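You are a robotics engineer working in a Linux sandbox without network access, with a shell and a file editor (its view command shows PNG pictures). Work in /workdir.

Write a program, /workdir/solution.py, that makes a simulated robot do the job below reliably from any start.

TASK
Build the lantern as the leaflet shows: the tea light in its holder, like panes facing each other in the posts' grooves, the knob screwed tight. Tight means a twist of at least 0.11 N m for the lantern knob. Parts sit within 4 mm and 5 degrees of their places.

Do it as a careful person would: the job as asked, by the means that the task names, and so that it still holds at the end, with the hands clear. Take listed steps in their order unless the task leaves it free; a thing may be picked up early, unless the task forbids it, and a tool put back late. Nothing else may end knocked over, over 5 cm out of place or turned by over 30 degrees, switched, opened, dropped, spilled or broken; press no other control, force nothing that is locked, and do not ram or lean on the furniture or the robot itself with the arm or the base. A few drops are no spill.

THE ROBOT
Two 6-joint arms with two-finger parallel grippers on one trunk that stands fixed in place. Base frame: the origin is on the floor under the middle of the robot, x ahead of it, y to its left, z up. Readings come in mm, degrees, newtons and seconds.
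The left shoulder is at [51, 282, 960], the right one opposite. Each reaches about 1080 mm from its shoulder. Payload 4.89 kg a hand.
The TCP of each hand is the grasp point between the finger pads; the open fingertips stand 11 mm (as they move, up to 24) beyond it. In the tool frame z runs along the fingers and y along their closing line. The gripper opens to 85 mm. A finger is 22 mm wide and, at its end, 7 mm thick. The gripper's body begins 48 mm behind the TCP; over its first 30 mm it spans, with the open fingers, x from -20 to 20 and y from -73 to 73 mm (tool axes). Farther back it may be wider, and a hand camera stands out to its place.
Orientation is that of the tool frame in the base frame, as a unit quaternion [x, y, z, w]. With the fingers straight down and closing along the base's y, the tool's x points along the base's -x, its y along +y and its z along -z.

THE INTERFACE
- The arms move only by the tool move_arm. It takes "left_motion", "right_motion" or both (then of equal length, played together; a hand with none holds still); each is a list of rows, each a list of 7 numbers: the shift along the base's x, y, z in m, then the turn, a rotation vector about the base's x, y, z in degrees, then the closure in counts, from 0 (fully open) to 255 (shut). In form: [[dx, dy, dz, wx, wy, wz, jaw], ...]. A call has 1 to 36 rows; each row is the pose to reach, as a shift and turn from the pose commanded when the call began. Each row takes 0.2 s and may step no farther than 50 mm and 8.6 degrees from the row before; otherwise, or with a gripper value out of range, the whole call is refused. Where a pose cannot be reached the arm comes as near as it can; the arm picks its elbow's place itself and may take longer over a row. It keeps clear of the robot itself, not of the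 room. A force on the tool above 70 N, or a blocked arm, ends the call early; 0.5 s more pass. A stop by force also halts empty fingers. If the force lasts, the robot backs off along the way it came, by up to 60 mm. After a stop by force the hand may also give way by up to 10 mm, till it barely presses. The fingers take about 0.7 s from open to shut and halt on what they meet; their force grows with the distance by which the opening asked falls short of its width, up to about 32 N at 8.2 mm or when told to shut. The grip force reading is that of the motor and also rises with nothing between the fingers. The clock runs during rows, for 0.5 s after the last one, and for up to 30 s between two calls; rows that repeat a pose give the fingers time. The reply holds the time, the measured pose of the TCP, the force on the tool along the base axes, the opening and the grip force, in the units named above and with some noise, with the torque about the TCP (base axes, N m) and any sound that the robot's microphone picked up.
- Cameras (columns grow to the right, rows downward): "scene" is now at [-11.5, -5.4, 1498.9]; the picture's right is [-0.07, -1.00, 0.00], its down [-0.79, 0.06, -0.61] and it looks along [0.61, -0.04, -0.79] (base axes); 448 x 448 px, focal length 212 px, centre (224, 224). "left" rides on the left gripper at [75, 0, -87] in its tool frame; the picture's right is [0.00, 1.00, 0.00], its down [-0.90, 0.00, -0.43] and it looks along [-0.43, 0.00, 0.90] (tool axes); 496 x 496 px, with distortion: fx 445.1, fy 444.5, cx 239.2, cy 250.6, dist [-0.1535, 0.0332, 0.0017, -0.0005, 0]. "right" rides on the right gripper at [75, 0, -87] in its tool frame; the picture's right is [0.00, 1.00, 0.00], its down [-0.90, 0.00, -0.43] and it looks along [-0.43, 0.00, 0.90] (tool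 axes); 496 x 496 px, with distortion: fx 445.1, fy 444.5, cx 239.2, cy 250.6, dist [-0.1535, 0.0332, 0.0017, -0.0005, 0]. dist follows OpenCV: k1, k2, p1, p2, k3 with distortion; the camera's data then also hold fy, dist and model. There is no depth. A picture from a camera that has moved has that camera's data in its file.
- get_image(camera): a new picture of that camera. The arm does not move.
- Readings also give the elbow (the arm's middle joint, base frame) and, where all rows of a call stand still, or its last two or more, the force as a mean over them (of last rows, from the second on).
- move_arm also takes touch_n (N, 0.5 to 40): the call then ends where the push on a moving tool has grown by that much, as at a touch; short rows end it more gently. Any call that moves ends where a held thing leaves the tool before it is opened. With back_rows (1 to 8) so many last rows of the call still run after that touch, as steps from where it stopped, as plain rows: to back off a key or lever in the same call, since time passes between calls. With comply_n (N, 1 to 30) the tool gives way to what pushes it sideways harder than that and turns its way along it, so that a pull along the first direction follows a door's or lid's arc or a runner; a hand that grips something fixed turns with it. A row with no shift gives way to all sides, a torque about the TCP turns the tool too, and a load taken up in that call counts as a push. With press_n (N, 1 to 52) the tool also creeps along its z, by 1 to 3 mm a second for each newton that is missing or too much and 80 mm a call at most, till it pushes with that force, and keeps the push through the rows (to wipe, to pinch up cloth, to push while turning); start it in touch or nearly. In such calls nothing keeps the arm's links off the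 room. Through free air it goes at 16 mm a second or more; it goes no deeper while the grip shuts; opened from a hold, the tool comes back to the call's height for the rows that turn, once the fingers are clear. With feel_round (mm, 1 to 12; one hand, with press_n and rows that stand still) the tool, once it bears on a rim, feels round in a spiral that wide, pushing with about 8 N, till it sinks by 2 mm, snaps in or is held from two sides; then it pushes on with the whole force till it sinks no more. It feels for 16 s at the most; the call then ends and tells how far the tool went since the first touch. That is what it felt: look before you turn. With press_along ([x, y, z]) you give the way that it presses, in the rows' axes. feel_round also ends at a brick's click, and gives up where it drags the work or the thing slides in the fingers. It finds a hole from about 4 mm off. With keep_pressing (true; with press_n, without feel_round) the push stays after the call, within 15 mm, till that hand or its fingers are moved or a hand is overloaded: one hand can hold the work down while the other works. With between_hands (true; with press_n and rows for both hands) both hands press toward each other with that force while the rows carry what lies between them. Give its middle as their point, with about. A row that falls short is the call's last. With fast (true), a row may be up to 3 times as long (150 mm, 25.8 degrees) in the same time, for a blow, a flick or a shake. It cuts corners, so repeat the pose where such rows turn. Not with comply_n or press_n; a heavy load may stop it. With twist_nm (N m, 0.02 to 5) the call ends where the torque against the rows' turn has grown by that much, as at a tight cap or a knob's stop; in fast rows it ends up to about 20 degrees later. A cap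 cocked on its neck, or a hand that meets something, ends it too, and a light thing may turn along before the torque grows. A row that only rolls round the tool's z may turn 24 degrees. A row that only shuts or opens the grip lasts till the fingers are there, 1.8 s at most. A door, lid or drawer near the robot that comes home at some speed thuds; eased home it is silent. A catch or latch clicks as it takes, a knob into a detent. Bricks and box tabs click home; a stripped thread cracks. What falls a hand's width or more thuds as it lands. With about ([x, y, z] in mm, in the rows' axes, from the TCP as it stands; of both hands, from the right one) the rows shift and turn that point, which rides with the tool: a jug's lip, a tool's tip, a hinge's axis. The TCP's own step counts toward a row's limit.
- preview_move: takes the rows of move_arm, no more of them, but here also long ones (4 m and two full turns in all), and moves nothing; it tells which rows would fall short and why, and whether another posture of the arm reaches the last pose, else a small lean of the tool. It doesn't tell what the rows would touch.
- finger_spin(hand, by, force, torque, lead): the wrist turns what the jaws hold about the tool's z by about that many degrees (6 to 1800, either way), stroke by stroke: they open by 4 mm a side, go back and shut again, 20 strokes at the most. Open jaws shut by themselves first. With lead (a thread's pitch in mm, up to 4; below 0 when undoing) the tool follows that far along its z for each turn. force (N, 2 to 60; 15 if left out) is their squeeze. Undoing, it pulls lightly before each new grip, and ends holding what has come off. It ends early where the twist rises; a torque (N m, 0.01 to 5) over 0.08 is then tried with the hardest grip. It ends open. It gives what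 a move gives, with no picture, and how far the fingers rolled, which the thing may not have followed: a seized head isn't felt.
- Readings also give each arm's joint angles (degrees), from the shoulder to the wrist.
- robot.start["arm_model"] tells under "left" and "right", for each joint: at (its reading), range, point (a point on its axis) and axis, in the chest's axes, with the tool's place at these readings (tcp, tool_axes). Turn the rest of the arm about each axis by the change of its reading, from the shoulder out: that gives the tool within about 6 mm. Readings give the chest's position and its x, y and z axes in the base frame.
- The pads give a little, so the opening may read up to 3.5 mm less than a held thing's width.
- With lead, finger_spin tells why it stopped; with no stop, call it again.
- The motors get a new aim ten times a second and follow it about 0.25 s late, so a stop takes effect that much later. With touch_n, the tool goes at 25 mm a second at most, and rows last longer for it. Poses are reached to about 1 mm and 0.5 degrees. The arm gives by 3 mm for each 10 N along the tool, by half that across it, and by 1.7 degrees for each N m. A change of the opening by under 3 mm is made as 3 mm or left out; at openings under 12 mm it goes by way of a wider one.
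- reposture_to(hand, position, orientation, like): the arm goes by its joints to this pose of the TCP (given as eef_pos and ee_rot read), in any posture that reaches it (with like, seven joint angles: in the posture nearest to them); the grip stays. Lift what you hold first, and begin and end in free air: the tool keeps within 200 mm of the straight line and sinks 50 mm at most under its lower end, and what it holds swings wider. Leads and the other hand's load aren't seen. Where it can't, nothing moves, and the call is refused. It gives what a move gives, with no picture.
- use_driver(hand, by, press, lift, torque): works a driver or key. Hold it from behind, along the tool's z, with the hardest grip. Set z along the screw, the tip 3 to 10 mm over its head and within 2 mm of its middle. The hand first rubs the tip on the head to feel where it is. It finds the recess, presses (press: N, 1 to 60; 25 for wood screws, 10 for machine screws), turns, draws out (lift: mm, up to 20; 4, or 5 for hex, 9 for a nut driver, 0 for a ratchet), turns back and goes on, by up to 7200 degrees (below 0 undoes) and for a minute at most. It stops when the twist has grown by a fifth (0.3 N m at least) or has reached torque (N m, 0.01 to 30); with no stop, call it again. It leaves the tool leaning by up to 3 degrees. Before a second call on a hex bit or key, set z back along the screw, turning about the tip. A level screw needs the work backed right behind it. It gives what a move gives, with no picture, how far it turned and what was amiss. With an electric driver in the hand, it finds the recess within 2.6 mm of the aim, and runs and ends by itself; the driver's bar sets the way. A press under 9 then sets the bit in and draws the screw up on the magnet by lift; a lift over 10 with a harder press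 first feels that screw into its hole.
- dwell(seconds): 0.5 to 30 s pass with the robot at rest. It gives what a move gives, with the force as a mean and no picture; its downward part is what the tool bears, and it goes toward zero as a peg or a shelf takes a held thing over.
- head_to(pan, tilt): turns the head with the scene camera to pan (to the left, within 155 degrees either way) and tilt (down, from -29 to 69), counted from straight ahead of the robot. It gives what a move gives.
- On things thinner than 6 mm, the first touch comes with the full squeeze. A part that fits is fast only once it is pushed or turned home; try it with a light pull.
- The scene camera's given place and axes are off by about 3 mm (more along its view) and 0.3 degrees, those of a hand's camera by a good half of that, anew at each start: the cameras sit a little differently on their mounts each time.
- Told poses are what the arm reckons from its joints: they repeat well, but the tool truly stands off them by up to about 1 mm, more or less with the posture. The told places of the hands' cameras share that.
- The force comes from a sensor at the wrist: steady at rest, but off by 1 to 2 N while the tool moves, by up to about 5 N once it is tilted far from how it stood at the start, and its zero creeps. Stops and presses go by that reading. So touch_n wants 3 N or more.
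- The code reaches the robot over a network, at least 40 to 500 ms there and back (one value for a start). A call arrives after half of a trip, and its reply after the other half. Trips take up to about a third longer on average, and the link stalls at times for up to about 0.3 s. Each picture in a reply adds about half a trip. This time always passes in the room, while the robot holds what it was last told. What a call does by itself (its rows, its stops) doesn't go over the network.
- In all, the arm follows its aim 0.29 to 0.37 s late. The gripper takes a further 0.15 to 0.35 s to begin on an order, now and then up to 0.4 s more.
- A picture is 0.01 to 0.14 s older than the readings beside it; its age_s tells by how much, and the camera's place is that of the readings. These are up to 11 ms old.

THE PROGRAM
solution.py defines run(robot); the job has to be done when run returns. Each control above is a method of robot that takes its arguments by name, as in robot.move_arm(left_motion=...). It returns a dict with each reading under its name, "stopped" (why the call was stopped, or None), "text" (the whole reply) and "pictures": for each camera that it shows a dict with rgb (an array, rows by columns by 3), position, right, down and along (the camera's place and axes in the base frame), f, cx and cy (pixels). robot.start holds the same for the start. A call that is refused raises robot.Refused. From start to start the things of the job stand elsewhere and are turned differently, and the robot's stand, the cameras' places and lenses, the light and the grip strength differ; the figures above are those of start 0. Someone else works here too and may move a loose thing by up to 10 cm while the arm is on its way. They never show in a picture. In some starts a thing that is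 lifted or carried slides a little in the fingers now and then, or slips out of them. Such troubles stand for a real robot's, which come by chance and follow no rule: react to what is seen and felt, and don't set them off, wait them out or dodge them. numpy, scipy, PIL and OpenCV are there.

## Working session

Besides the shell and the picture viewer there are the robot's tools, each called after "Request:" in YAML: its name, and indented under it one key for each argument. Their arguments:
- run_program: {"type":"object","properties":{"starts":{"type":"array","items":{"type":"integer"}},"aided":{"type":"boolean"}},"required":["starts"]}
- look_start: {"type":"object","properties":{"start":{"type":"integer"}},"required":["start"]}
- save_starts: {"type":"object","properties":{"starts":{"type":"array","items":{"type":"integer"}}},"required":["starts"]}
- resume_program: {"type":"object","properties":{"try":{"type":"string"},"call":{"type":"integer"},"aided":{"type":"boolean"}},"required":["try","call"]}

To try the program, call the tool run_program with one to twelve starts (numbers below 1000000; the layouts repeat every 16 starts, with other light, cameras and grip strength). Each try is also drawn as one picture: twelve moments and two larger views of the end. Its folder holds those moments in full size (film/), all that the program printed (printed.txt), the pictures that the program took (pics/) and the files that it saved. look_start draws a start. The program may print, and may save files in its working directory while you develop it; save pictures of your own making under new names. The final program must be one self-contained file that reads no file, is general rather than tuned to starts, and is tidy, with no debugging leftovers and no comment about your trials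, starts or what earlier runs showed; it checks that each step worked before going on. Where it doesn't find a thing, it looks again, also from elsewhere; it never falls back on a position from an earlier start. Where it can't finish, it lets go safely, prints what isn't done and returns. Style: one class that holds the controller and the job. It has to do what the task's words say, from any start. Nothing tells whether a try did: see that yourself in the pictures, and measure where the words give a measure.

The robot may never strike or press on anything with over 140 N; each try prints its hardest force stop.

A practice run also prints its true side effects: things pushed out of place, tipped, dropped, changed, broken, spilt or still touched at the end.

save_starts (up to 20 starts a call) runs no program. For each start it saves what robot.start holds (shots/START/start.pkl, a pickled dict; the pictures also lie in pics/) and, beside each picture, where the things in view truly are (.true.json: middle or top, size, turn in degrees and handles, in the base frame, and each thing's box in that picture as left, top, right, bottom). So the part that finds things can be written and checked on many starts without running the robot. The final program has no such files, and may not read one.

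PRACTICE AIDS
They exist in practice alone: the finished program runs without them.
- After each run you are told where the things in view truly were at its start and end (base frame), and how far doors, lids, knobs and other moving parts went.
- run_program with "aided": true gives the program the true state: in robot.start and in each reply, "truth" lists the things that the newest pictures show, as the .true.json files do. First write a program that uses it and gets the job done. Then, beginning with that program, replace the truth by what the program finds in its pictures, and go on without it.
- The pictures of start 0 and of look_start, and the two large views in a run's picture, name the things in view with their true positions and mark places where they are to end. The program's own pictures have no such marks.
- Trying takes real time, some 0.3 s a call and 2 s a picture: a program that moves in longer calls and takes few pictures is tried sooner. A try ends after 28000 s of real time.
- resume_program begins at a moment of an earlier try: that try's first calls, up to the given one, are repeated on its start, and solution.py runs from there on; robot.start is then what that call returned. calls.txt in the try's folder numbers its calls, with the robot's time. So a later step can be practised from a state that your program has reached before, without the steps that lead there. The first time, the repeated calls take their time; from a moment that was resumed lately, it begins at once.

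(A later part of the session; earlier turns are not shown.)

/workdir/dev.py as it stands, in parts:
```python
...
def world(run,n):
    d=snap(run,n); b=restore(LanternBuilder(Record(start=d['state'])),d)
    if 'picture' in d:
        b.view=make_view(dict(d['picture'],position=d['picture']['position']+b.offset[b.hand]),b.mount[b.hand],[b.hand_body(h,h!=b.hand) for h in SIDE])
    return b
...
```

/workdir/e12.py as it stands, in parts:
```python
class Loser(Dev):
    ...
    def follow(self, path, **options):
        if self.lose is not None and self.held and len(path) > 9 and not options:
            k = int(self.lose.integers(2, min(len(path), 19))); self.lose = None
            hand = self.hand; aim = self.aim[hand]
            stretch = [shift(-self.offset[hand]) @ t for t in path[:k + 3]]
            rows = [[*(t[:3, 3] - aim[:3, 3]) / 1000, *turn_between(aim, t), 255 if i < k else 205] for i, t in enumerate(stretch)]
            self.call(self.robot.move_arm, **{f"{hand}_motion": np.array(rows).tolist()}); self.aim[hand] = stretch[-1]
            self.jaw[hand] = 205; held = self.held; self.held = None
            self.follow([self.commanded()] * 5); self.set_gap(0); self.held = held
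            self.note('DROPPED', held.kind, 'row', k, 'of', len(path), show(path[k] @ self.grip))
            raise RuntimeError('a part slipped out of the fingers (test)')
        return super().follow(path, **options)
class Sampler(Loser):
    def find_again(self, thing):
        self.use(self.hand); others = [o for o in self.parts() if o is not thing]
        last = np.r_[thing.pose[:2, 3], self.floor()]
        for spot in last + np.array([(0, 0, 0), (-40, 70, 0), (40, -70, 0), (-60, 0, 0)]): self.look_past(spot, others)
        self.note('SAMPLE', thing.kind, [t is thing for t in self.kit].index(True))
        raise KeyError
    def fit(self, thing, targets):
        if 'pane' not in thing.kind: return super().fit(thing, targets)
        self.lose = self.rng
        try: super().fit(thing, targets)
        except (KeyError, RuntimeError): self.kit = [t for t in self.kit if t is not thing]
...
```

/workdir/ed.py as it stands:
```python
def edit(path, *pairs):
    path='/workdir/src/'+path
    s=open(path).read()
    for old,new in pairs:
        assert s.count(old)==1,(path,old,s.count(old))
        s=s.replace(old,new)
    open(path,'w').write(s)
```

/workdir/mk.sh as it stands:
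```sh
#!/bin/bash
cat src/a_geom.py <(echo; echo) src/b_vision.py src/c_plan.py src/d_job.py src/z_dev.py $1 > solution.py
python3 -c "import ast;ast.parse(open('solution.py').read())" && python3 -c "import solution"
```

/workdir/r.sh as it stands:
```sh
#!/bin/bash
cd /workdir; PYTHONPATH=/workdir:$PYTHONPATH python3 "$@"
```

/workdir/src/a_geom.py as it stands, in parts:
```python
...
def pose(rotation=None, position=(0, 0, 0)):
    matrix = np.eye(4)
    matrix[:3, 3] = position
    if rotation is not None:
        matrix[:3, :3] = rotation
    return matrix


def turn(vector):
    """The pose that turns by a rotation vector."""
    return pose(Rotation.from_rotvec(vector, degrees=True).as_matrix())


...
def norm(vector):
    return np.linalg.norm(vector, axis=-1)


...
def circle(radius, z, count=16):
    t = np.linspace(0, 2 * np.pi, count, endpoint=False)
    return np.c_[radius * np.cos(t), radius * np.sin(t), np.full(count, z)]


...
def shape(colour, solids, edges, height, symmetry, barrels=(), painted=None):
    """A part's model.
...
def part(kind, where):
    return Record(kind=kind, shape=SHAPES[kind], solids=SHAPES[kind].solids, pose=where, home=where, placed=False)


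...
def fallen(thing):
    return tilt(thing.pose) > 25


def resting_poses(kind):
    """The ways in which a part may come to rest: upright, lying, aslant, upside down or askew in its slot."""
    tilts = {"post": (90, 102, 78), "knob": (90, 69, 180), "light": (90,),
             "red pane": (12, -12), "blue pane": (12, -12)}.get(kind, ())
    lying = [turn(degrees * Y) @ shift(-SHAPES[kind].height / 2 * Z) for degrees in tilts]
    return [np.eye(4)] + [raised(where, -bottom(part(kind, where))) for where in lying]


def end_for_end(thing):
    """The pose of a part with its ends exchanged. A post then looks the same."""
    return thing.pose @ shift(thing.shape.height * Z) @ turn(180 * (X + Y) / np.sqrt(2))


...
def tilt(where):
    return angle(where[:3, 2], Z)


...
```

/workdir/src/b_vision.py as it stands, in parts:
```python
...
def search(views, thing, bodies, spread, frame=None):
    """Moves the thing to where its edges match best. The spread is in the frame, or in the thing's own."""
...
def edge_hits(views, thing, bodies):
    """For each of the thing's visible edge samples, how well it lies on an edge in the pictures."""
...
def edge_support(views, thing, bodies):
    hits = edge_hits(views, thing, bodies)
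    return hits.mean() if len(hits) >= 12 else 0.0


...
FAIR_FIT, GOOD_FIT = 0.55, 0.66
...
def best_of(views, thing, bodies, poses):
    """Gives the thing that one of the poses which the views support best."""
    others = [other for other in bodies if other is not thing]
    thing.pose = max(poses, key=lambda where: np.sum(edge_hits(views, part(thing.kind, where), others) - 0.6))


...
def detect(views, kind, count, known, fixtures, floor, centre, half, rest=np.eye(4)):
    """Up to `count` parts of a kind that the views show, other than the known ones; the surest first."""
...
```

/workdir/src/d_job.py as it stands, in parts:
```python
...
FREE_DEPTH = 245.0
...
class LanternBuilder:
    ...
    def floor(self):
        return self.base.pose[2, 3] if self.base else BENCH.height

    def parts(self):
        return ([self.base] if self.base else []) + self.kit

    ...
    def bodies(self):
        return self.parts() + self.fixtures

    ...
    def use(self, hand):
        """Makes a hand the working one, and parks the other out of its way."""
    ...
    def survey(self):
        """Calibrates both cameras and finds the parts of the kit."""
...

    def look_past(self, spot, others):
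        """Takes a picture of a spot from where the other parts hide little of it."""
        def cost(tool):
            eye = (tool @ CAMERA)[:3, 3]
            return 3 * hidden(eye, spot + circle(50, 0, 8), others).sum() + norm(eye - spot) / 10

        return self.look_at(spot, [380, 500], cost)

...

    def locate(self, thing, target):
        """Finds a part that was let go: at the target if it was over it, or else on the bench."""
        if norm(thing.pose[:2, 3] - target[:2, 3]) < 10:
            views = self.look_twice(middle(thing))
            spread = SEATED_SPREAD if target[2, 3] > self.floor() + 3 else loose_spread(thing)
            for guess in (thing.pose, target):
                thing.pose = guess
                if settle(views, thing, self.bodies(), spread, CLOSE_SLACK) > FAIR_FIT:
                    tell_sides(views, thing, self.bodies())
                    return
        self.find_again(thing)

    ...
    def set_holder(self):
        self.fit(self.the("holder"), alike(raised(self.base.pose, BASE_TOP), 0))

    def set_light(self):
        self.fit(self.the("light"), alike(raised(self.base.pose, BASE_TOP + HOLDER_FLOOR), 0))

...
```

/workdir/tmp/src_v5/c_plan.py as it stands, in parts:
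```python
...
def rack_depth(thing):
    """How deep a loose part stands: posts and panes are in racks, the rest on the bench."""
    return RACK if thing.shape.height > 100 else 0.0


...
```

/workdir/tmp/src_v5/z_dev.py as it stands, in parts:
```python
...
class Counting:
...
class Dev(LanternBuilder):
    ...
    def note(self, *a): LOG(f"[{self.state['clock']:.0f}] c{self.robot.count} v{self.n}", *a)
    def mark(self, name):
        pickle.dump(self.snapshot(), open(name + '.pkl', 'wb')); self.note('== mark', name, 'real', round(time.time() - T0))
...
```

View /workdir/tmp/a.png

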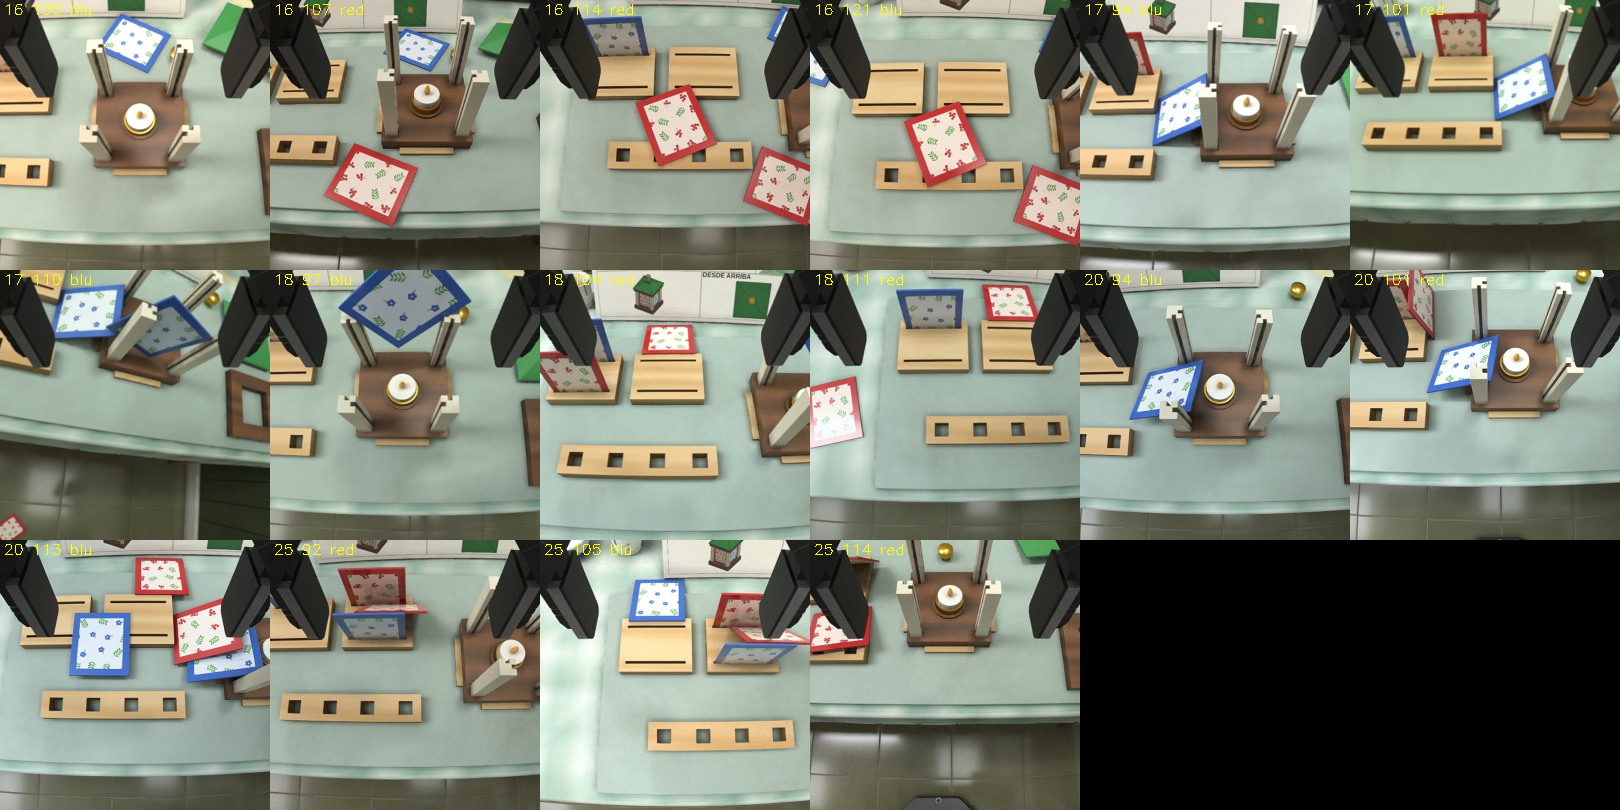

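```bash
cd /workdir && cat > tmp/q25.py <<'E'
from dev import *
import re
from multiprocessing import Pool
cases=[]
for f in sorted(glob.glob('runs/02[3-9]*/log.txt')):
    L=open(f).read().split('\n')
    for i,l in enumerate(L):
        m=re.search(r'v(\d+) FOUND (.*?) \[(.*?)\]',l)
        if m:
            nxt=[x for x in L[i+1:i+12] if 'MISHAP' in x or ' grip ' in x or 'mark' in x and 'take' not in x][:1]
            cases.append((f.split('/')[1],int(m.group(1)),m.group(2),np.array(m.group(3).split(),float),'BAD' if nxt and 'MISHAP' in nxt[0] else 'ok'))
def go(c):
    run,n,kind,p,verdict=c
    b=world(run,n); views=[world(run,n-1).view,b.view]
    t=part(kind,pose(Rotation.from_euler('xyz',p[3:],degrees=True).as_matrix(),p[:3]))
    same=[o for o in b.kit if o.kind==kind]; k=max(same,key=lambda o:(not o.placed, norm(o.pose[:3,3]-o.home[:3,3])))
    others=[o for o in b.bodies() if o is not k]
    hs=[edge_hits([v],t,others) for v in views]
    return f'{verdict:3} {run} {n} {kind} tilt {tilt(t.pose):.0f} '+' '.join(f'{h.mean() if len(h) else 0:.2f}/{len(h)}' for h in hs)+f' of {len(t.shape.edges)} ev {np.sum(np.concatenate(hs)-.6):.0f}'
with Pool(2) as P: print('\n'.join(sorted(P.map(go,cases),key=lambda s:(s.split()[3],s[:3]))))
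E
./r.sh tmp/q25.py
```

```text
ok  026_start137 90 blue pane tilt 1 1.00/158 0.99/155 of 380 ev 123
BAD 023_start94 67 holder tilt 1 0.63/145 0.59/142 of 159 ev 2
BAD 023_start94 79 holder tilt 1 0.69/144 0.37/131 of 159 ev -17
ok  023_start95 121 holder tilt 1 0.85/150 0.83/151 of 159 ev 73
ok  026_start131 24 holder tilt 1 0.95/134 0.80/140 of 159 ev 75
ok  028_start164 24 holder tilt 2 0.76/121 0.65/104 of 159 ev 25
ok  028_start164 85 holder tilt 1 0.75/126 0.72/119 of 159 ev 32
ok  028_start165 23 holder tilt 1 0.93/143 0.88/150 of 159 ev 89
BAD 023_start94 25 knob tilt 0 0.97/75 0.93/77 of 100 ev 53
BAD 023_start94 46 knob tilt 57 0.93/5 0.63/37 of 100 ev 3
BAD 023_start95 95 knob tilt 0 0.66/53 0.68/65 of 100 ev 9
BAD 023_start95 98 knob tilt 88 0.91/74 0.92/75 of 100 ev 47
BAD 028_start169 155 knob tilt 0 0.95/70 0.00/0 of 100 ev 25
ok  023_start89 24 knob tilt 82 0.75/110 0.74/110 of 100 ev 32
ok  023_start89 40 knob tilt 0 0.92/63 0.76/67 of 100 ev 31
ok  023_start89 149 knob tilt 89 0.54/103 0.56/96 of 100 ev -9
ok  023_start95 24 knob tilt 0 0.93/59 0.90/65 of 100 ev 39
ok  024_start89 42 knob tilt 178 0.86/97 0.90/106 of 100 ev 57
ok  024_start94 23 knob tilt 0 0.96/76 0.92/78 of 100 ev 52
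ok  024_start95 44 knob tilt 179 0.93/98 0.97/106 of 100 ev 71
ok  025_start89 23 knob tilt 1 0.93/68 0.00/0 of 100 ev 22
ok  025_start89 50 knob tilt 88 0.75/109 0.88/110 of 100 ev 48
ok  025_start89 53 knob tilt 88 0.66/107 0.88/111 of 100 ev 37
ok  025_start94 55 knob tilt 179 0.93/98 0.96/106 of 100 ev 70
ok  025_start95 55 knob tilt 179 0.96/101 0.96/97 of 100 ev 72
ok  026_start134 163 knob tilt 157 0.93/58 0.81/98 of 100 ev 40
ok  028_start169 160 knob tilt 1 0.95/55 0.96/64 of 100 ev 43
ok  023_start89 111 light tilt 1 0.87/85 0.78/100 of 94 ev 42
ok  023_start94 51 light tilt 1 0.93/85 0.88/101 of 94 ev 57
ok  023_start95 103 light tilt 90 1.00/89 0.91/114 of 94 ev 71
BAD 028_start173 64 post tilt 114 0.03/57 0.74/89 of 264 ev -20
ok  028_start170 46 post tilt 0 0.98/158 0.96/182 of 264 ev 126
BAD 028_start152 126 red pane tilt 9 0.00/0 0.00/0 of 380 ev 0
BAD 028_start152 135 red pane tilt 0 0.00/0 0.67/32 of 380 ev 2
BAD 028_start152 138 red pane tilt 7 0.00/0 0.74/70 of 380 ev 10
BAD 028_start152 142 red pane tilt 2 0.00/0 0.76/48 of 380 ev 8
BAD 028_start152 145 red pane tilt 3 0.21/8 0.78/72 of 380 ev 10
BAD 028_start152 153 red pane tilt 18 0.80/4 0.68/51 of 380 ev 5
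BAD 028_start168 115 red pane tilt 5 0.04/42 0.86/19 of 380 ev -18
BAD 028_start168 118 red pane tilt 3 0.11/65 0.78/93 of 380 ev -15
ok  027_start136 145 red pane tilt 1 0.96/178 0.97/178 of 380 ev 129
ok  028_start152 163 red pane tilt 14 0.24/20 0.71/105 of 380 ev 5
ok  028_start168 124 red pane tilt 2 0.00/0 0.79/36 of 380 ev 7
ok  026_start133 145 roof tilt 0 0.94/220 0.91/205 of 372 ev 140
ok  027_start147 156 roof tilt 6 0.94/220 0.89/237 of 372 ev 142
```

```bash
cd /workdir && cat > tmp/p3.py <<'E'
from ed import edit
s=open('/workdir/src/d_job.py').read()
a=s.index('    def find_again(self, thing):'); b=s.index('    def locate(self, thing, target):')
s=s[:a]+'''    def finds(self, views, thing, places):
        """The poses of a lost part, resting in any way at one of the places, that at least two views bear out."""
        others = [other for other in self.parts() if other is not thing]
        for rest, place in itertools.product(resting_poses(thing.kind), places):
            for match in detect(views, thing.kind, 1, others, self.fixtures, *place, rest):
                witnesses = sum(edge_support([view], match, others + self.fixtures) > FAIR_FIT for view in views)
                if witnesses >= 2 and match.pose[0, 3] < self.base.pose[0, 3] + FREE_DEPTH + 40:
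                    yield match.pose

    def find_again(self, thing):
        """Looks for a part that is no longer where it was, first nearby and then all round."""
        self.use(self.hand)
        ledges, last = self.ledges(thing), np.r_[thing.pose[:2, 3], self.floor()]
        perches = [(z, self.base.pose[:2, 3], (66, 66)) for z in ledges]
        if rack_depth(thing):
            perches.append((self.floor() + rack_depth(thing), thing.home[:2, 3], (40, 40)))
        rise = (ledges[-1] - self.floor()) / 2 if ledges else 0
        views = [self.look_past(last + rise * Z, thing)]
        for spot in last + np.vstack([(-40, 70, rise), (40, -70, rise), circle(160, 0, 8) @ turn(90 * Z)[:3, :3]]):
            views = views[-2:] + [self.look_past(spot, thing)]
            found = list(self.finds(views, thing, [(self.floor(), spot[:2], (200, 200))] + perches))
            if found:
                best_of(views, thing, self.bodies(), found)
                if thing.kind == "post" and fallen(thing):
                    thing.pose = min(thing.pose, end_for_end(thing),
                                     key=lambda where: norm(where[:3, 3] - thing.home[:3, 3]))
                return
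        raise RuntimeError(f"the {thing.kind} is lost")

'''+s[b:]
open('/workdir/src/d_job.py','w').write(s)
edit('d_job.py',('''    def look_past(self, spot, others):
        """Takes a picture of a spot from where the other parts hide little of it."""
        def cost''','''    def look_past(self, spot, lost):
        """Takes a picture of a spot from where the parts, other than a lost one, hide little of it."""
        others = [other for other in self.parts() if other is not lost]

        def cost'''))
E
./r.sh tmp/p3.py
python - <<'E'
s=open('/workdir/e12.py').read()
s=s[:s.index('class Sampler')].replace('len(path) > 9','len(path) > 4').replace('integers(2, min','integers(1, min')
s+='''class Trial(Loser):
    kinds = ('holder', 'light', 'post', 'frame', 'roof', 'knob'); lost = False
    def fit(self, thing, targets):
        self.lose = self.rng if thing.kind in self.kinds else None
        try: super().fit(thing, targets); self.note('RESULT ok', thing.kind)
        except RuntimeError as e:
            self.note('RESULT FAIL', thing.kind, e); self.kit = [t for t in self.kit if t is not thing]; self.lost = self.lost or thing.kind not in ('holder', 'light')
        self.lose = None
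def run(robot):
    import builtins; builtins.print = lambda *a, _p=print, **k: _p(*a, **k) if 'file' in k else None
    b = Trial(Counting(robot)); b.rng = np.random.default_rng(int(np.asarray(robot.start['pictures']['scene']['rgb']).sum()))
    b.survey(); b.set_holder(); b.set_light()
    for step in (b.set_posts, b.set_panes, b.set_frame, b.set_roof, b.set_knob):
        if not b.lost: step()
    b.mark('end')
'''
open('/workdir/e13.py','w').write(s)
E
./mk.sh e13.py
```

```text
(no output)
```

Request:
run_program:
  starts: [16,17,18,19,20,22,23,24,25,26,27,28]

```text
start 16: the program ran to its end; ended at 1210 s after 682 calls; force stops 0; side effects: none; picture: runs/030_start16/film.png
truly, at the start (base frame, mm): tea light holder middle [766.0, 12.0, 776.0], turned -65.0 degrees; battery tea light middle [745.0, -235.0, 790.0], turned -90.0 degrees; lantern post middle [655.0, 55.0, 836.0], turned 0.0 degrees; lantern post middle [655.0, 110.0, 836.0], turned -90.0 degrees; lantern post middle [655.0, 165.0, 836.0], turned -180.0 degrees; lantern post middle [655.0, 220.0, 836.0], turned -90.0 degrees; berry pane middle [766.0, 235.0, 821.0], turned -90.0 degrees; blue flower pane middle [766.0, 100.0, 821.0], turned -90.0 degrees; berry pane middle [826.0, 100.0, 821.0], turned -90.0 degrees; blue flower pane middle [826.0, 235.0, 821.0], turned -90.0 degrees; lantern top frame middle [657.0, -355.0, 777.0], turned -90.0 degrees; lantern roof middle [906.0, -303.0, 802.0], turned -30.0 degrees; lantern knob middle [851.0, -164.0, 783.0], turned -115.0 degrees; lantern base middle [730.0, -100.0, 783.0], turned -90.0 degrees; lantern work board middle [735.0, -100.0, 775.0], turned -90.0 degrees
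truly, at the end (base frame, mm): lantern post middle [680.0, -150.0, 842.0], turned 1.0 degrees; lantern post middle [780.0, -50.0, 842.0], turned -180.0 degrees; lantern post middle [680.0, -50.0, 842.0], turned -90.0 degrees; berry pane middle [730.0, -51.0, 845.0], turned 0.0 degrees; blue flower pane middle [680.0, -101.0, 845.0], turned -90.0 degrees; lantern top frame middle [731.0, -101.0, 908.0], turned -90.0 degrees; lantern roof middle [731.0, -101.0, 943.0], turned 0.0 degrees; lantern knob middle [731.0, -101.0, 987.0], turned 139.0 degrees; lantern base middle [730.0, -100.0, 783.0], turned -90.0 degrees; lantern work board middle [735.0, -100.0, 775.0], turned -90.0 degrees; lantern leaflet middle [1049.0, 24.0, 893.0], turned -91.0 degrees
truly, parts that move: drying box door turns from 0 (shut) to 110 (open) degrees: 0 at the start, 0 to 0 on the way, 0 at the end; drying box knob turns from -35 (shut) to 35 (open) degrees: -35 at the start, -35 to -35 on the way, -35 at the end

start 17: the program ran to its end; ended at 1427 s after 719 calls; force stops 0; side effects: none; picture: runs/030_start17/film.png
truly, at the start (base frame, mm): tea light holder middle [765.0, -335.0, 776.0], turned -90.0 degrees; battery tea light middle [845.0, -335.0, 790.0], turned -90.0 degrees; lantern post middle [755.0, -45.0, 836.0], turned 0.0 degrees; lantern post middle [755.0, 10.0, 836.0], turned -90.0 degrees; lantern post middle [755.0, 65.0, 836.0], turned 180.0 degrees; lantern post middle [755.0, 120.0, 836.0], turned -90.0 degrees; berry pane middle [866.0, 135.0, 821.0], turned -90.0 degrees; blue flower pane middle [866.0, 0.0, 821.0], turned -90.0 degrees; berry pane middle [926.0, 0.0, 821.0], turned -90.0 degrees; blue flower pane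 middle [926.0, 135.0, 821.0], turned -90.0 degrees; lantern top frame middle [757.0, -455.0, 777.0], turned -90.0 degrees; lantern roof middle [925.0, -455.0, 803.0], turned -90.0 degrees; lantern knob middle [975.0, -349.0, 783.0], turned -122.0 degrees; lantern base middle [830.0, -200.0, 783.0], turned -90.0 degrees; lantern work board middle [835.0, -200.0, 775.0], turned -90.0 degrees
truly, at the end (base frame, mm): lantern post middle [780.0, -250.0, 842.0], turned 0.0 degrees; lantern post middle [780.0, -150.0, 842.0], turned -90.0 degrees; lantern post middle [880.0, -150.0, 842.0], turned -180.0 degrees; berry pane middle [829.0, -151.0, 845.0], turned 0.0 degrees; blue flower pane middle [780.0, -201.0, 845.0], turned -90.0 degrees; lantern top frame middle [830.0, -200.0, 908.0], turned -90.0 degrees; lantern roof middle [830.0, -200.0, 943.0], turned -90.0 degrees; lantern knob middle [830.0, -200.0, 987.0], turned -138.0 degrees; lantern base middle [830.0, -200.0, 783.0], turned -90.0 degrees; lantern work board middle [835.0, -200.0, 775.0], turned -90.0 degrees; lantern leaflet middle [1135.0, -150.0, 893.0], turned -94.0 degrees
truly, parts that move: drying box door turns from 0 (shut) to 110 (open) degrees: 0 at the start, 0 to 0 on the way, 0 at the end; drying box knob turns from -35 (shut) to 35 (open) degrees: -35 at the start, -35 to -35 on the way, -35 at the end

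start 18: the program ran to its end; ended at 1412 s after 720 calls; force stops 0; side effects: none; picture: runs/030_start18/film.png
truly, at the start (base frame, mm): tea light holder middle [715.0, -235.0, 776.0], turned -90.0 degrees; battery tea light middle [795.0, -235.0, 790.0], turned -90.0 degrees; lantern post middle [705.0, 55.0, 836.0], turned 0.0 degrees; lantern post middle [705.0, 110.0, 836.0], turned -90.0 degrees; lantern post middle [705.0, 165.0, 836.0], turned 180.0 degrees; lantern post middle [705.0, 220.0, 836.0], turned -90.0 degrees; berry pane middle [816.0, 235.0, 821.0], turned -90.0 degrees; blue flower pane middle [816.0, 100.0, 821.0], turned -90.0 degrees; berry pane middle [876.0, 100.0, 821.0], turned -90.0 degrees; blue flower pane middle [876.0, 235.0, 821.0], turned -90.0 degrees; lantern top frame middle [707.0, -355.0, 777.0], turned -90.0 degrees; lantern roof middle [875.0, -355.0, 803.0], turned -90.0 degrees; lantern knob middle [924.0, -196.0, 783.0], turned 143.0 degrees; lantern base middle [780.0, -100.0, 783.0], turned -90.0 degrees; lantern work board middle [785.0, -100.0, 775.0], turned -90.0 degrees; 34 mm flat brush middle [828.0, 602.0, 774.0], turned -155.0 degrees
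truly, at the end (base frame, mm): lantern post middle [730.0, -150.0, 842.0], turned 0.0 degrees; lantern post middle [830.0, -50.0, 842.0], turned -179.0 degrees; lantern post middle [730.0, -50.0, 842.0], turned -90.0 degrees; berry pane middle [781.0, -50.0, 845.0], turned 0.0 degrees; blue flower pane middle [730.0, -100.0, 845.0], turned -90.0 degrees; lantern top frame middle [781.0, -99.0, 908.0], turned -90.0 degrees; lantern roof middle [780.0, -99.0, 943.0], turned -90.0 degrees; lantern knob middle [780.0, -99.0, 987.0], turned 142.0 degrees; lantern base middle [780.0, -100.0, 783.0], turned -90.0 degrees; lantern work board middle [785.0, -100.0, 775.0], turned -90.0 degrees; lantern leaflet middle [1092.0, 37.0, 893.0], turned -92.0 degrees
truly, parts that move: drying box door turns from 0 (shut) to 110 (open) degrees: 0 at the start, 0 to 0 on the way, 0 at the end; drying box knob turns from -35 (shut) to 35 (open) degrees: -35 at the start, -35 to -35 on the way, -35 at the end

start 19: the program ran to its end; ended at 1147 s after 692 calls; force stops 0; side effects: none; picture: runs/030_start19/film.png
truly, at the start (base frame, mm): tea light holder middle [715.0, -40.0, 776.0], turned 136.0 degrees; battery tea light middle [745.0, -285.0, 790.0], turned -90.0 degrees; lantern post middle [655.0, 5.0, 836.0], turned 0.0 degrees; lantern post middle [655.0, 60.0, 836.0], turned -90.0 degrees; lantern post middle [655.0, 115.0, 836.0], turned 180.0 degrees; lantern post middle [655.0, 170.0, 836.0], turned -90.0 degrees; berry pane middle [766.0, 185.0, 821.0], turned -90.0 degrees; blue flower pane middle [766.0, 50.0, 821.0], turned -90.0 degrees; berry pane middle [826.0, 50.0, 821.0], turned -90.0 degrees; blue flower pane middle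 [826.0, 185.0, 821.0], turned -90.0 degrees; lantern top frame middle [657.0, -405.0, 777.0], turned -90.0 degrees; lantern roof middle [934.0, -410.0, 799.0], turned 46.0 degrees; lantern knob middle [837.0, -128.0, 783.0], turned -146.0 degrees; lantern base middle [730.0, -150.0, 783.0], turned -90.0 degrees; lantern work board middle [735.0, -150.0, 775.0], turned -90.0 degrees; 34 mm flat brush middle [778.0, 552.0, 774.0], turned -155.0 degrees
truly, at the end (base frame, mm): lantern post middle [680.0, -200.0, 842.0], turned 0.0 degrees; lantern post middle [780.0, -100.0, 842.0], turned 180.0 degrees; lantern post middle [679.0, -100.0, 842.0], turned -90.0 degrees; berry pane middle [731.0, -100.0, 845.0], turned 0.0 degrees; blue flower pane middle [679.0, -150.0, 845.0], turned -90.0 degrees; lantern top frame middle [729.0, -150.0, 908.0], turned -90.0 degrees; lantern roof middle [729.0, -149.0, 943.0], turned 90.0 degrees; lantern knob middle [729.0, -149.0, 987.0], turned 123.0 degrees; lantern base middle [730.0, -150.0, 783.0], turned -90.0 degrees; lantern work board middle [735.0, -150.0, 775.0], turned -90.0 degrees; lantern leaflet middle [1047.0, -14.0, 893.0], turned -93.0 degrees
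truly, parts that move: drying box door turns from 0 (shut) to 110 (open) degrees: 0 at the start, 0 to 0 on the way, 0 at the end; drying box knob turns from -35 (shut) to 35 (open) degrees: -35 at the start, -35 to -35 on the way, -35 at the end

start 20: the program ran to its end; ended at 1525 s after 816 calls; force stops 0; side effects: none; picture: runs/030_start20/film.png
truly, at the start (base frame, mm): tea light holder middle [615.0, -135.0, 776.0], turned -90.0 degrees; battery tea light middle [544.0, 86.0, 790.0], turned -80.0 degrees; lantern post middle [605.0, 155.0, 836.0], turned 0.0 degrees; lantern post middle [605.0, 210.0, 836.0], turned -90.0 degrees; lantern post middle [605.0, 265.0, 836.0], turned 180.0 degrees; lantern post middle [605.0, 320.0, 836.0], turned -90.0 degrees; berry pane middle [716.0, 335.0, 821.0], turned -90.0 degrees; blue flower pane middle [716.0, 200.0, 821.0], turned -90.0 degrees; berry pane middle [776.0, 200.0, 821.0], turned -90.0 degrees; blue flower pane middle [776.0, 335.0, 821.0], turned -90.0 degrees; lantern top frame middle [607.0, -255.0, 777.0], turned -90.0 degrees; lantern roof middle [850.0, -322.0, 803.0], turned 83.0 degrees; lantern knob middle [886.0, -145.0, 774.0], turned -61.0 degrees; lantern base middle [680.0, 0.0, 783.0], turned -90.0 degrees; lantern work board middle [685.0, 0.0, 775.0], turned -90.0 degrees
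truly, at the end (base frame, mm): lantern post middle [630.0, -50.0, 842.0], turned 0.0 degrees; lantern post middle [730.0, 50.0, 842.0], turned -180.0 degrees; lantern post middle [630.0, 50.0, 842.0], turned -90.0 degrees; berry pane middle [680.0, 50.0, 845.0], turned 0.0 degrees; blue flower pane middle [630.0, -1.0, 845.0], turned -90.0 degrees; lantern top frame middle [680.0, -1.0, 908.0], turned -90.0 degrees; lantern roof middle [679.0, -1.0, 943.0], turned 90.0 degrees; lantern knob middle [679.0, -1.0, 987.0], turned -62.0 degrees; lantern base middle [680.0, 0.0, 783.0], turned -90.0 degrees; lantern work board middle [685.0, 0.0, 775.0], turned -90.0 degrees; lantern leaflet middle [993.0, 137.0, 893.0], turned -89.0 degrees
truly, parts that move: drying box door turns from 0 (shut) to 110 (open) degrees: 0 at the start, 0 to 0 on the way, 0 at the end; drying box knob turns from -35 (shut) to 35 (open) degrees: -35 at the start, -35 to -35 on the way, -35 at the end

start 22: the program crashed; ended at 157 s after 62 calls; force stops 0; side effects: none; picture: runs/030_start22/film.png
truly, at the start (base frame, mm): tea light holder middle [715.0, -235.0, 776.0], turned -90.0 degrees; battery tea light middle [795.0, -235.0, 790.0], turned -90.0 degrees; lantern post middle [705.0, 55.0, 836.0], turned 0.0 degrees; lantern post middle [705.0, 110.0, 836.0], turned -90.0 degrees; lantern post middle [705.0, 165.0, 836.0], turned 180.0 degrees; lantern post middle [705.0, 220.0, 836.0], turned -90.0 degrees; berry pane middle [816.0, 235.0, 821.0], turned -90.0 degrees; blue flower pane middle [816.0, 100.0, 821.0], turned -90.0 degrees; berry pane middle [876.0, 100.0, 821.0], turned -90.0 degrees; blue flower pane middle [876.0, 235.0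, 821.0], turned -90.0 degrees; lantern top frame middle [707.0, -355.0, 777.0], turned -90.0 degrees; lantern roof middle [958.0, -422.0, 802.0], turned 98.0 degrees; lantern knob middle [976.0, -246.0, 774.0], turned -112.0 degrees; lantern base middle [780.0, -100.0, 783.0], turned -90.0 degrees; lantern work board middle [785.0, -100.0, 775.0], turned -90.0 degrees; 34 mm flat brush middle [828.0, 602.0, 774.0], turned -155.0 degrees
truly, at the end (base frame, mm): tea light holder middle [715.0, -235.0, 776.0], turned -90.0 degrees; battery tea light middle [795.0, -235.0, 790.0], turned -90.0 degrees; lantern post middle [705.0, 55.0, 836.0], turned 0.0 degrees; lantern post middle [705.0, 110.0, 836.0], turned -90.0 degrees; lantern post middle [705.0, 165.0, 836.0], turned 180.0 degrees; lantern post middle [705.0, 220.0, 836.0], turned -90.0 degrees; berry pane middle [816.0, 235.0, 821.0], turned -90.0 degrees; blue flower pane middle [816.0, 100.0, 821.0], turned -90.0 degrees; berry pane middle [876.0, 100.0, 821.0], turned -90.0 degrees; blue flower pane middle [876.0, 235.0, 821.0], turned -90.0 degrees; lantern top frame middle [707.0, -355.0, 777.0], turned -90.0 degrees; lantern roof middle [958.0, -422.0, 802.0], turned 98.0 degrees; lantern knob middle [976.0, -246.0, 774.0], turned -112.0 degrees; lantern base middle [780.0, -100.0, 783.0], turned -90.0 degrees; lantern work board middle [785.0, -100.0, 775.0], turned -90.0 degrees
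truly, parts that move: drying box door turns from 0 (shut) to 110 (open) degrees: 0 at the start, 0 to 0 on the way, 0 at the end
Traceback (most recent call last):
  File "solution.py", line 1633, in run
    b.survey(); b.set_holder(); b.set_light()
    ~~~~~~~~^^
  File "solution.py", line 1594, in step
    def step(self): getattr(LanternBuilder, name)(self); self.mark(name)
                    ~~~~~~~~~~~~~~~~~~~~~~~~~~~~~^^^^^^
  File "solution.py", line 1172, in survey
    raise RuntimeError(f"not found: {', '.join(self.missing())}")
RuntimeError: not found: roof

start 23: the program ran to its end; ended at 1216 s after 741 calls; force stops 0; side effects: none; picture: runs/030_start23/film.png
truly, at the start (base frame, mm): tea light holder middle [655.0, 53.0, 776.0], turned -83.0 degrees; battery tea light middle [803.0, 107.0, 790.0], turned 143.0 degrees; lantern post middle [705.0, 155.0, 836.0], turned 0.0 degrees; lantern post middle [705.0, 210.0, 836.0], turned -90.0 degrees; lantern post middle [705.0, 265.0, 836.0], turned 180.0 degrees; lantern post middle [705.0, 320.0, 836.0], turned -90.0 degrees; berry pane middle [816.0, 335.0, 821.0], turned -90.0 degrees; blue flower pane middle [816.0, 200.0, 821.0], turned -90.0 degrees; berry pane middle [876.0, 200.0, 821.0], turned -90.0 degrees; blue flower pane middle [876.0, 335.0, 821.0], turned -90.0 degrees; lantern top frame middle [707.0, -255.0, 777.0], turned -90.0 degrees; lantern roof middle [947.0, -208.0, 803.0], turned -176.0 degrees; lantern knob middle [939.0, 2.0, 783.0], turned -117.0 degrees; lantern base middle [780.0, 0.0, 783.0], turned -90.0 degrees; lantern work board middle [785.0, 0.0, 775.0], turned -90.0 degrees
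truly, at the end (base frame, mm): lantern post middle [730.0, -51.0, 842.0], turned 0.0 degrees; lantern post middle [830.0, 50.0, 842.0], turned 180.0 degrees; lantern post middle [730.0, 50.0, 842.0], turned -90.0 degrees; berry pane middle [729.0, 0.0, 845.0], turned -90.0 degrees; blue flower pane middle [780.0, 50.0, 845.0], turned 0.0 degrees; lantern top frame middle [779.0, 0.0, 908.0], turned 0.0 degrees; lantern roof middle [779.0, 0.0, 943.0], turned 180.0 degrees; lantern knob middle [779.0, 0.0, 987.0], turned -117.0 degrees; lantern base middle [780.0, 0.0, 783.0], turned -90.0 degrees; lantern work board middle [785.0, 0.0, 775.0], turned -90.0 degrees; lantern leaflet middle [1088.0, 121.0, 893.0], turned -89.0 degrees
truly, parts that move: drying box door turns from 0 (shut) to 110 (open) degrees: 0 at the start, 0 to 0 on the way, 0 at the end

start 24: the program ran to its end; ended at 1314 s after 595 calls; force stops 0; side effects: none; picture: runs/030_start24/film.png
truly, at the start (base frame, mm): tea light holder middle [696.0, -102.0, 776.0], turned 121.0 degrees; battery tea light middle [845.0, -285.0, 790.0], turned -90.0 degrees; lantern post middle [755.0, 5.0, 836.0], turned 0.0 degrees; lantern post middle [755.0, 60.0, 836.0], turned -90.0 degrees; lantern post middle [755.0, 115.0, 836.0], turned 180.0 degrees; lantern post middle [755.0, 170.0, 836.0], turned -90.0 degrees; berry pane middle [866.0, 185.0, 821.0], turned -90.0 degrees; blue flower pane middle [866.0, 50.0, 821.0], turned -90.0 degrees; berry pane middle [926.0, 50.0, 821.0], turned -90.0 degrees; blue flower pane middle [926.0, 185.0, 821.0], turned -90.0 degrees; lantern top frame middle [757.0, -405.0, 777.0], turned -90.0 degrees; lantern roof middle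 [990.0, -401.0, 803.0], turned -78.0 degrees; lantern knob middle [932.0, -77.0, 783.0], turned -180.0 degrees; lantern base middle [830.0, -150.0, 783.0], turned -90.0 degrees; lantern work board middle [835.0, -150.0, 775.0], turned -90.0 degrees
truly, at the end (base frame, mm): tea light holder middle [830.0, -150.0, 800.0], turned 121.0 degrees; battery tea light middle [831.0, -150.0, 817.0], turned -91.0 degrees; lantern post middle [780.0, -201.0, 842.0], turned 0.0 degrees; lantern post middle [780.0, -100.0, 842.0], turned -91.0 degrees; lantern post middle [880.0, -200.0, 842.0], turned 90.0 degrees; lantern post middle [880.0, -100.0, 842.0], turned -180.0 degrees; berry pane middle [798.0, 33.0, 786.0], turned -90.0 degrees; blue flower pane middle [830.0, -201.0, 845.0], turned -180.0 degrees; berry pane middle [880.0, -150.0, 845.0], turned -90.0 degrees; blue flower pane middle [830.0, -100.0, 845.0], turned 0.0 degrees; lantern top frame middle [757.0, -405.0, 777.0], turned -90.0 degrees; lantern roof middle [990.0, -401.0, 803.0], turned -78.0 degrees; lantern knob middle [695.0, -102.0, 783.0], turned -179.0 degrees; lantern base middle [830.0, -150.0, 783.0], turned -90.0 degrees; lantern work board middle [835.0, -150.0, 775.0], turned -90.0 degrees; lantern leaflet middle [1146.0, -24.0, 893.0], turned -92.0 degrees
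truly, parts that move: drying box door turns from 0 (shut) to 110 (open) degrees: 0 at the start, 0 to 0 on the way, 0 at the end

start 25: the program crashed; ended at 193 s after 63 calls; force stops 0; side effects: none; picture: runs/030_start25/film.png
truly, at the start (base frame, mm): tea light holder middle [660.0, 60.0, 776.0], turned 77.0 degrees; battery tea light middle [695.0, -185.0, 790.0], turned -90.0 degrees; lantern post middle [605.0, 105.0, 836.0], turned 0.0 degrees; lantern post middle [605.0, 160.0, 836.0], turned -90.0 degrees; lantern post middle [605.0, 215.0, 836.0], turned -180.0 degrees; lantern post middle [605.0, 270.0, 836.0], turned -90.0 degrees; berry pane middle [716.0, 285.0, 821.0], turned -90.0 degrees; blue flower pane middle [716.0, 150.0, 821.0], turned -90.0 degrees; berry pane middle [776.0, 150.0, 821.0], turned -90.0 degrees; blue flower pane middle [776.0, 285.0, 821.0], turned -90.0 degrees; lantern top frame middle [607.0, -305.0, 777.0], turned -90.0 degrees; lantern roof middle [869.0, -247.0, 800.0], turned -79.0 degrees; lantern knob middle [799.0, -43.0, 783.0], turned -141.0 degrees; lantern base middle [680.0, -50.0, 783.0], turned -90.0 degrees; 34 mm flat brush middle [728.0, 652.0, 774.0], turned -155.0 degrees; lantern work board middle [685.0, -50.0, 775.0], turned -90.0 degrees
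truly, at the end (base frame, mm): tea light holder middle [660.0, 60.0, 776.0], turned 77.0 degrees; battery tea light middle [695.0, -185.0, 790.0], turned -90.0 degrees; lantern post middle [605.0, 105.0, 836.0], turned 0.0 degrees; lantern post middle [605.0, 160.0, 836.0], turned -90.0 degrees; lantern post middle [605.0, 215.0, 836.0], turned -180.0 degrees; lantern post middle [605.0, 270.0, 836.0], turned -90.0 degrees; berry pane middle [716.0, 285.0, 821.0], turned -90.0 degrees; blue flower pane middle [716.0, 150.0, 821.0], turned -90.0 degrees; berry pane middle [776.0, 150.0, 821.0], turned -90.0 degrees; blue flower pane middle [776.0, 285.0, 821.0], turned -90.0 degrees; lantern top frame middle [607.0, -305.0, 777.0], turned -90.0 degrees; lantern roof middle [869.0, -247.0, 800.0], turned -79.0 degrees; lantern knob middle [799.0, -43.0, 783.0], turned -141.0 degrees; lantern base middle [680.0, -50.0, 783.0], turned -90.0 degrees; lantern work board middle [685.0, -50.0, 775.0], turned -90.0 degrees
truly, parts that move: drying box door turns from 0 (shut) to 110 (open) degrees: 0 at the start, 0 to 0 on the way, 0 at the end; drying box knob turns from -35 (shut) to 35 (open) degrees: -35 at the start, -35 to -35 on the way, -35 at the end
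Traceback (most recent call last):
  File "solution.py", line 1633, in run
    b.survey(); b.set_holder(); b.set_light()
    ~~~~~~~~^^
  File "solution.py", line 1594, in step
    def step(self): getattr(LanternBuilder, name)(self); self.mark(name)
                    ~~~~~~~~~~~~~~~~~~~~~~~~~~~~~^^^^^^
  File "solution.py", line 1172, in survey
    raise RuntimeError(f"not found: {', '.join(self.missing())}")
RuntimeError: not found: light

start 26: the program ran to its end; ended at 1423 s after 737 calls; force stops 0; side effects: none; picture: runs/030_start26/film.png
truly, at the start (base frame, mm): tea light holder middle [715.0, -185.0, 776.0], turned -90.0 degrees; battery tea light middle [639.0, -5.0, 790.0], turned 156.0 degrees; lantern post middle [705.0, 105.0, 836.0], turned 0.0 degrees; lantern post middle [705.0, 160.0, 836.0], turned -90.0 degrees; lantern post middle [705.0, 215.0, 836.0], turned 180.0 degrees; lantern post middle [705.0, 270.0, 836.0], turned -90.0 degrees; berry pane middle [816.0, 285.0, 821.0], turned -90.0 degrees; blue flower pane middle [816.0, 150.0, 821.0], turned -90.0 degrees; berry pane middle [876.0, 150.0, 821.0], turned -90.0 degrees; blue flower pane middle [876.0, 285.0, 821.0], turned -90.0 degrees; lantern top frame middle [707.0, -305.0, 777.0], turned -90.0 degrees; lantern roof middle [875.0, -305.0, 803.0], turned -90.0 degrees; lantern knob middle [910.0, -134.0, 783.0], turned 149.0 degrees; lantern base middle [780.0, -50.0, 783.0], turned -90.0 degrees; lantern work board middle [785.0, -50.0, 775.0], turned -90.0 degrees
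truly, at the end (base frame, mm): lantern post middle [730.0, -100.0, 842.0], turned 0.0 degrees; lantern post middle [730.0, 0.0, 842.0], turned -90.0 degrees; lantern post middle [830.0, 0.0, 842.0], turned 180.0 degrees; berry pane middle [729.0, -49.0, 845.0], turned -90.0 degrees; blue flower pane middle [780.0, 0.0, 845.0], turned -1.0 degrees; lantern top frame middle [780.0, -50.0, 908.0], turned 0.0 degrees; lantern roof middle [779.0, -50.0, 943.0], turned -90.0 degrees; lantern knob middle [779.0, -50.0, 987.0], turned 72.0 degrees; lantern base middle [780.0, -50.0, 783.0], turned -90.0 degrees; lantern work board middle [785.0, -50.0, 775.0], turned -90.0 degrees; lantern leaflet middle [1094.0, 80.0, 893.0], turned -94.0 degrees
truly, parts that move: drying box door turns from 0 (shut) to 110 (open) degrees: 0 at the start, 0 to 0 on the way, 0 at the end; drying box knob turns from -35 (shut) to 35 (open) degrees: -35 at the start, -35 to -35 on the way, -35 at the end

start 27: the program ran to its end; ended at 1509 s after 824 calls; force stops 0; side effects: none; picture: runs/030_start27/film.png
truly, at the start (base frame, mm): tea light holder middle [665.0, -235.0, 776.0], turned -90.0 degrees; battery tea light middle [626.0, -46.0, 790.0], turned -64.0 degrees; lantern post middle [655.0, 55.0, 836.0], turned 0.0 degrees; lantern post middle [655.0, 110.0, 836.0], turned -90.0 degrees; lantern post middle [655.0, 165.0, 836.0], turned 180.0 degrees; lantern post middle [655.0, 220.0, 836.0], turned -90.0 degrees; berry pane middle [766.0, 235.0, 821.0], turned -90.0 degrees; blue flower pane middle [766.0, 100.0, 821.0], turned -90.0 degrees; berry pane middle [826.0, 100.0, 821.0], turned -90.0 degrees; blue flower pane middle [826.0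, 235.0, 821.0], turned -90.0 degrees; lantern top frame middle [657.0, -355.0, 777.0], turned -90.0 degrees; lantern roof middle [897.0, -400.0, 803.0], turned -157.0 degrees; lantern knob middle [894.0, -92.0, 783.0], turned 131.0 degrees; lantern base middle [730.0, -100.0, 783.0], turned -90.0 degrees; lantern work board middle [735.0, -100.0, 775.0], turned -90.0 degrees; drying box door middle [1101.0, -376.0, 887.0], turned to 0.0 degrees (shut 0.0, open 110.0)
truly, at the end (base frame, mm): lantern post middle [679.0, -150.0, 842.0], turned 0.0 degrees; lantern post middle [780.0, -50.0, 842.0], turned -179.0 degrees; lantern post middle [780.0, -151.0, 842.0], turned 90.0 degrees; lantern post middle [680.0, -50.0, 842.0], turned -91.0 degrees; berry pane middle [730.0, -51.0, 845.0], turned -1.0 degrees; berry pane middle [730.0, -151.0, 845.0], turned 0.0 degrees; blue flower pane middle [679.0, -100.0, 845.0], turned -90.0 degrees; lantern top frame middle [730.0, -100.0, 908.0], turned -90.0 degrees; lantern roof middle [731.0, -100.0, 943.0], turned -180.0 degrees; lantern knob middle [921.0, -177.0, 773.0], turned 71.0 degrees; lantern base middle [730.0, -100.0, 783.0], turned -90.0 degrees; lantern work board middle [735.0, -100.0, 775.0], turned -90.0 degrees; drying box door middle [1101.0, -376.0, 887.0], turned to 0.0 degrees (shut 0.0, open 110.0); lantern leaflet middle [1050.0, 11.0, 893.0], turned -86.0 degrees
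truly, parts that move: drying box door turns from 0 (shut) to 110 (open) degrees: 0 at the start, 0 to 0 on the way, 0 at the end; drying box knob turns from -35 (shut) to 35 (open) degrees: -35 at the start, -35 to -35 on the way, -35 at the end

start 28: the program ran to its end; ended at 1143 s after 689 calls; force stops 0; side effects: none; picture: runs/030_start28/film.png
truly, at the start (base frame, mm): tea light holder middle [665.0, -235.0, 776.0], turned -90.0 degrees; battery tea light middle [745.0, -235.0, 790.0], turned -90.0 degrees; lantern post middle [655.0, 55.0, 836.0], turned 0.0 degrees; lantern post middle [655.0, 110.0, 836.0], turned -90.0 degrees; lantern post middle [655.0, 165.0, 836.0], turned 180.0 degrees; lantern post middle [655.0, 220.0, 836.0], turned -90.0 degrees; berry pane middle [766.0, 235.0, 821.0], turned -90.0 degrees; blue flower pane middle [766.0, 100.0, 821.0], turned -90.0 degrees; berry pane middle [826.0, 100.0, 821.0], turned -90.0 degrees; blue flower pane middle [826.0, 235.0, 821.0], turned -90.0 degrees; lantern top frame middle [657.0, -355.0, 777.0], turned -90.0 degrees; lantern roof middle [825.0, -355.0, 803.0], turned -90.0 degrees; lantern knob middle [922.0, -235.0, 774.0], turned -112.0 degrees; lantern base middle [730.0, -100.0, 783.0], turned -90.0 degrees; lantern work board middle [735.0, -100.0, 775.0], turned -90.0 degrees
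truly, at the end (base frame, mm): lantern post middle [680.0, -150.0, 842.0], turned 0.0 degrees; lantern post middle [781.0, -50.0, 842.0], turned -180.0 degrees; lantern post middle [680.0, -50.0, 842.0], turned -91.0 degrees; berry pane middle [731.0, -51.0, 845.0], turned 0.0 degrees; blue flower pane middle [680.0, -100.0, 845.0], turned -90.0 degrees; lantern top frame middle [731.0, -99.0, 908.0], turned -90.0 degrees; lantern roof middle [730.0, -100.0, 943.0], turned -90.0 degrees; lantern knob middle [730.0, -100.0, 987.0], turned -98.0 degrees; lantern base middle [730.0, -100.0, 783.0], turned -90.0 degrees; lantern work board middle [735.0, -100.0, 775.0], turned -90.0 degrees; lantern leaflet middle [1025.0, 20.0, 893.0], turned -90.0 degrees
truly, parts that move: drying box door turns from 0 (shut) to 110 (open) degrees: 0 at the start, 0 to 0 on the way, 0 at the end; drying box knob turns from -35 (shut) to 35 (open) degrees: -35 at the start, -35 to -35 on the way, -35 at the end
```

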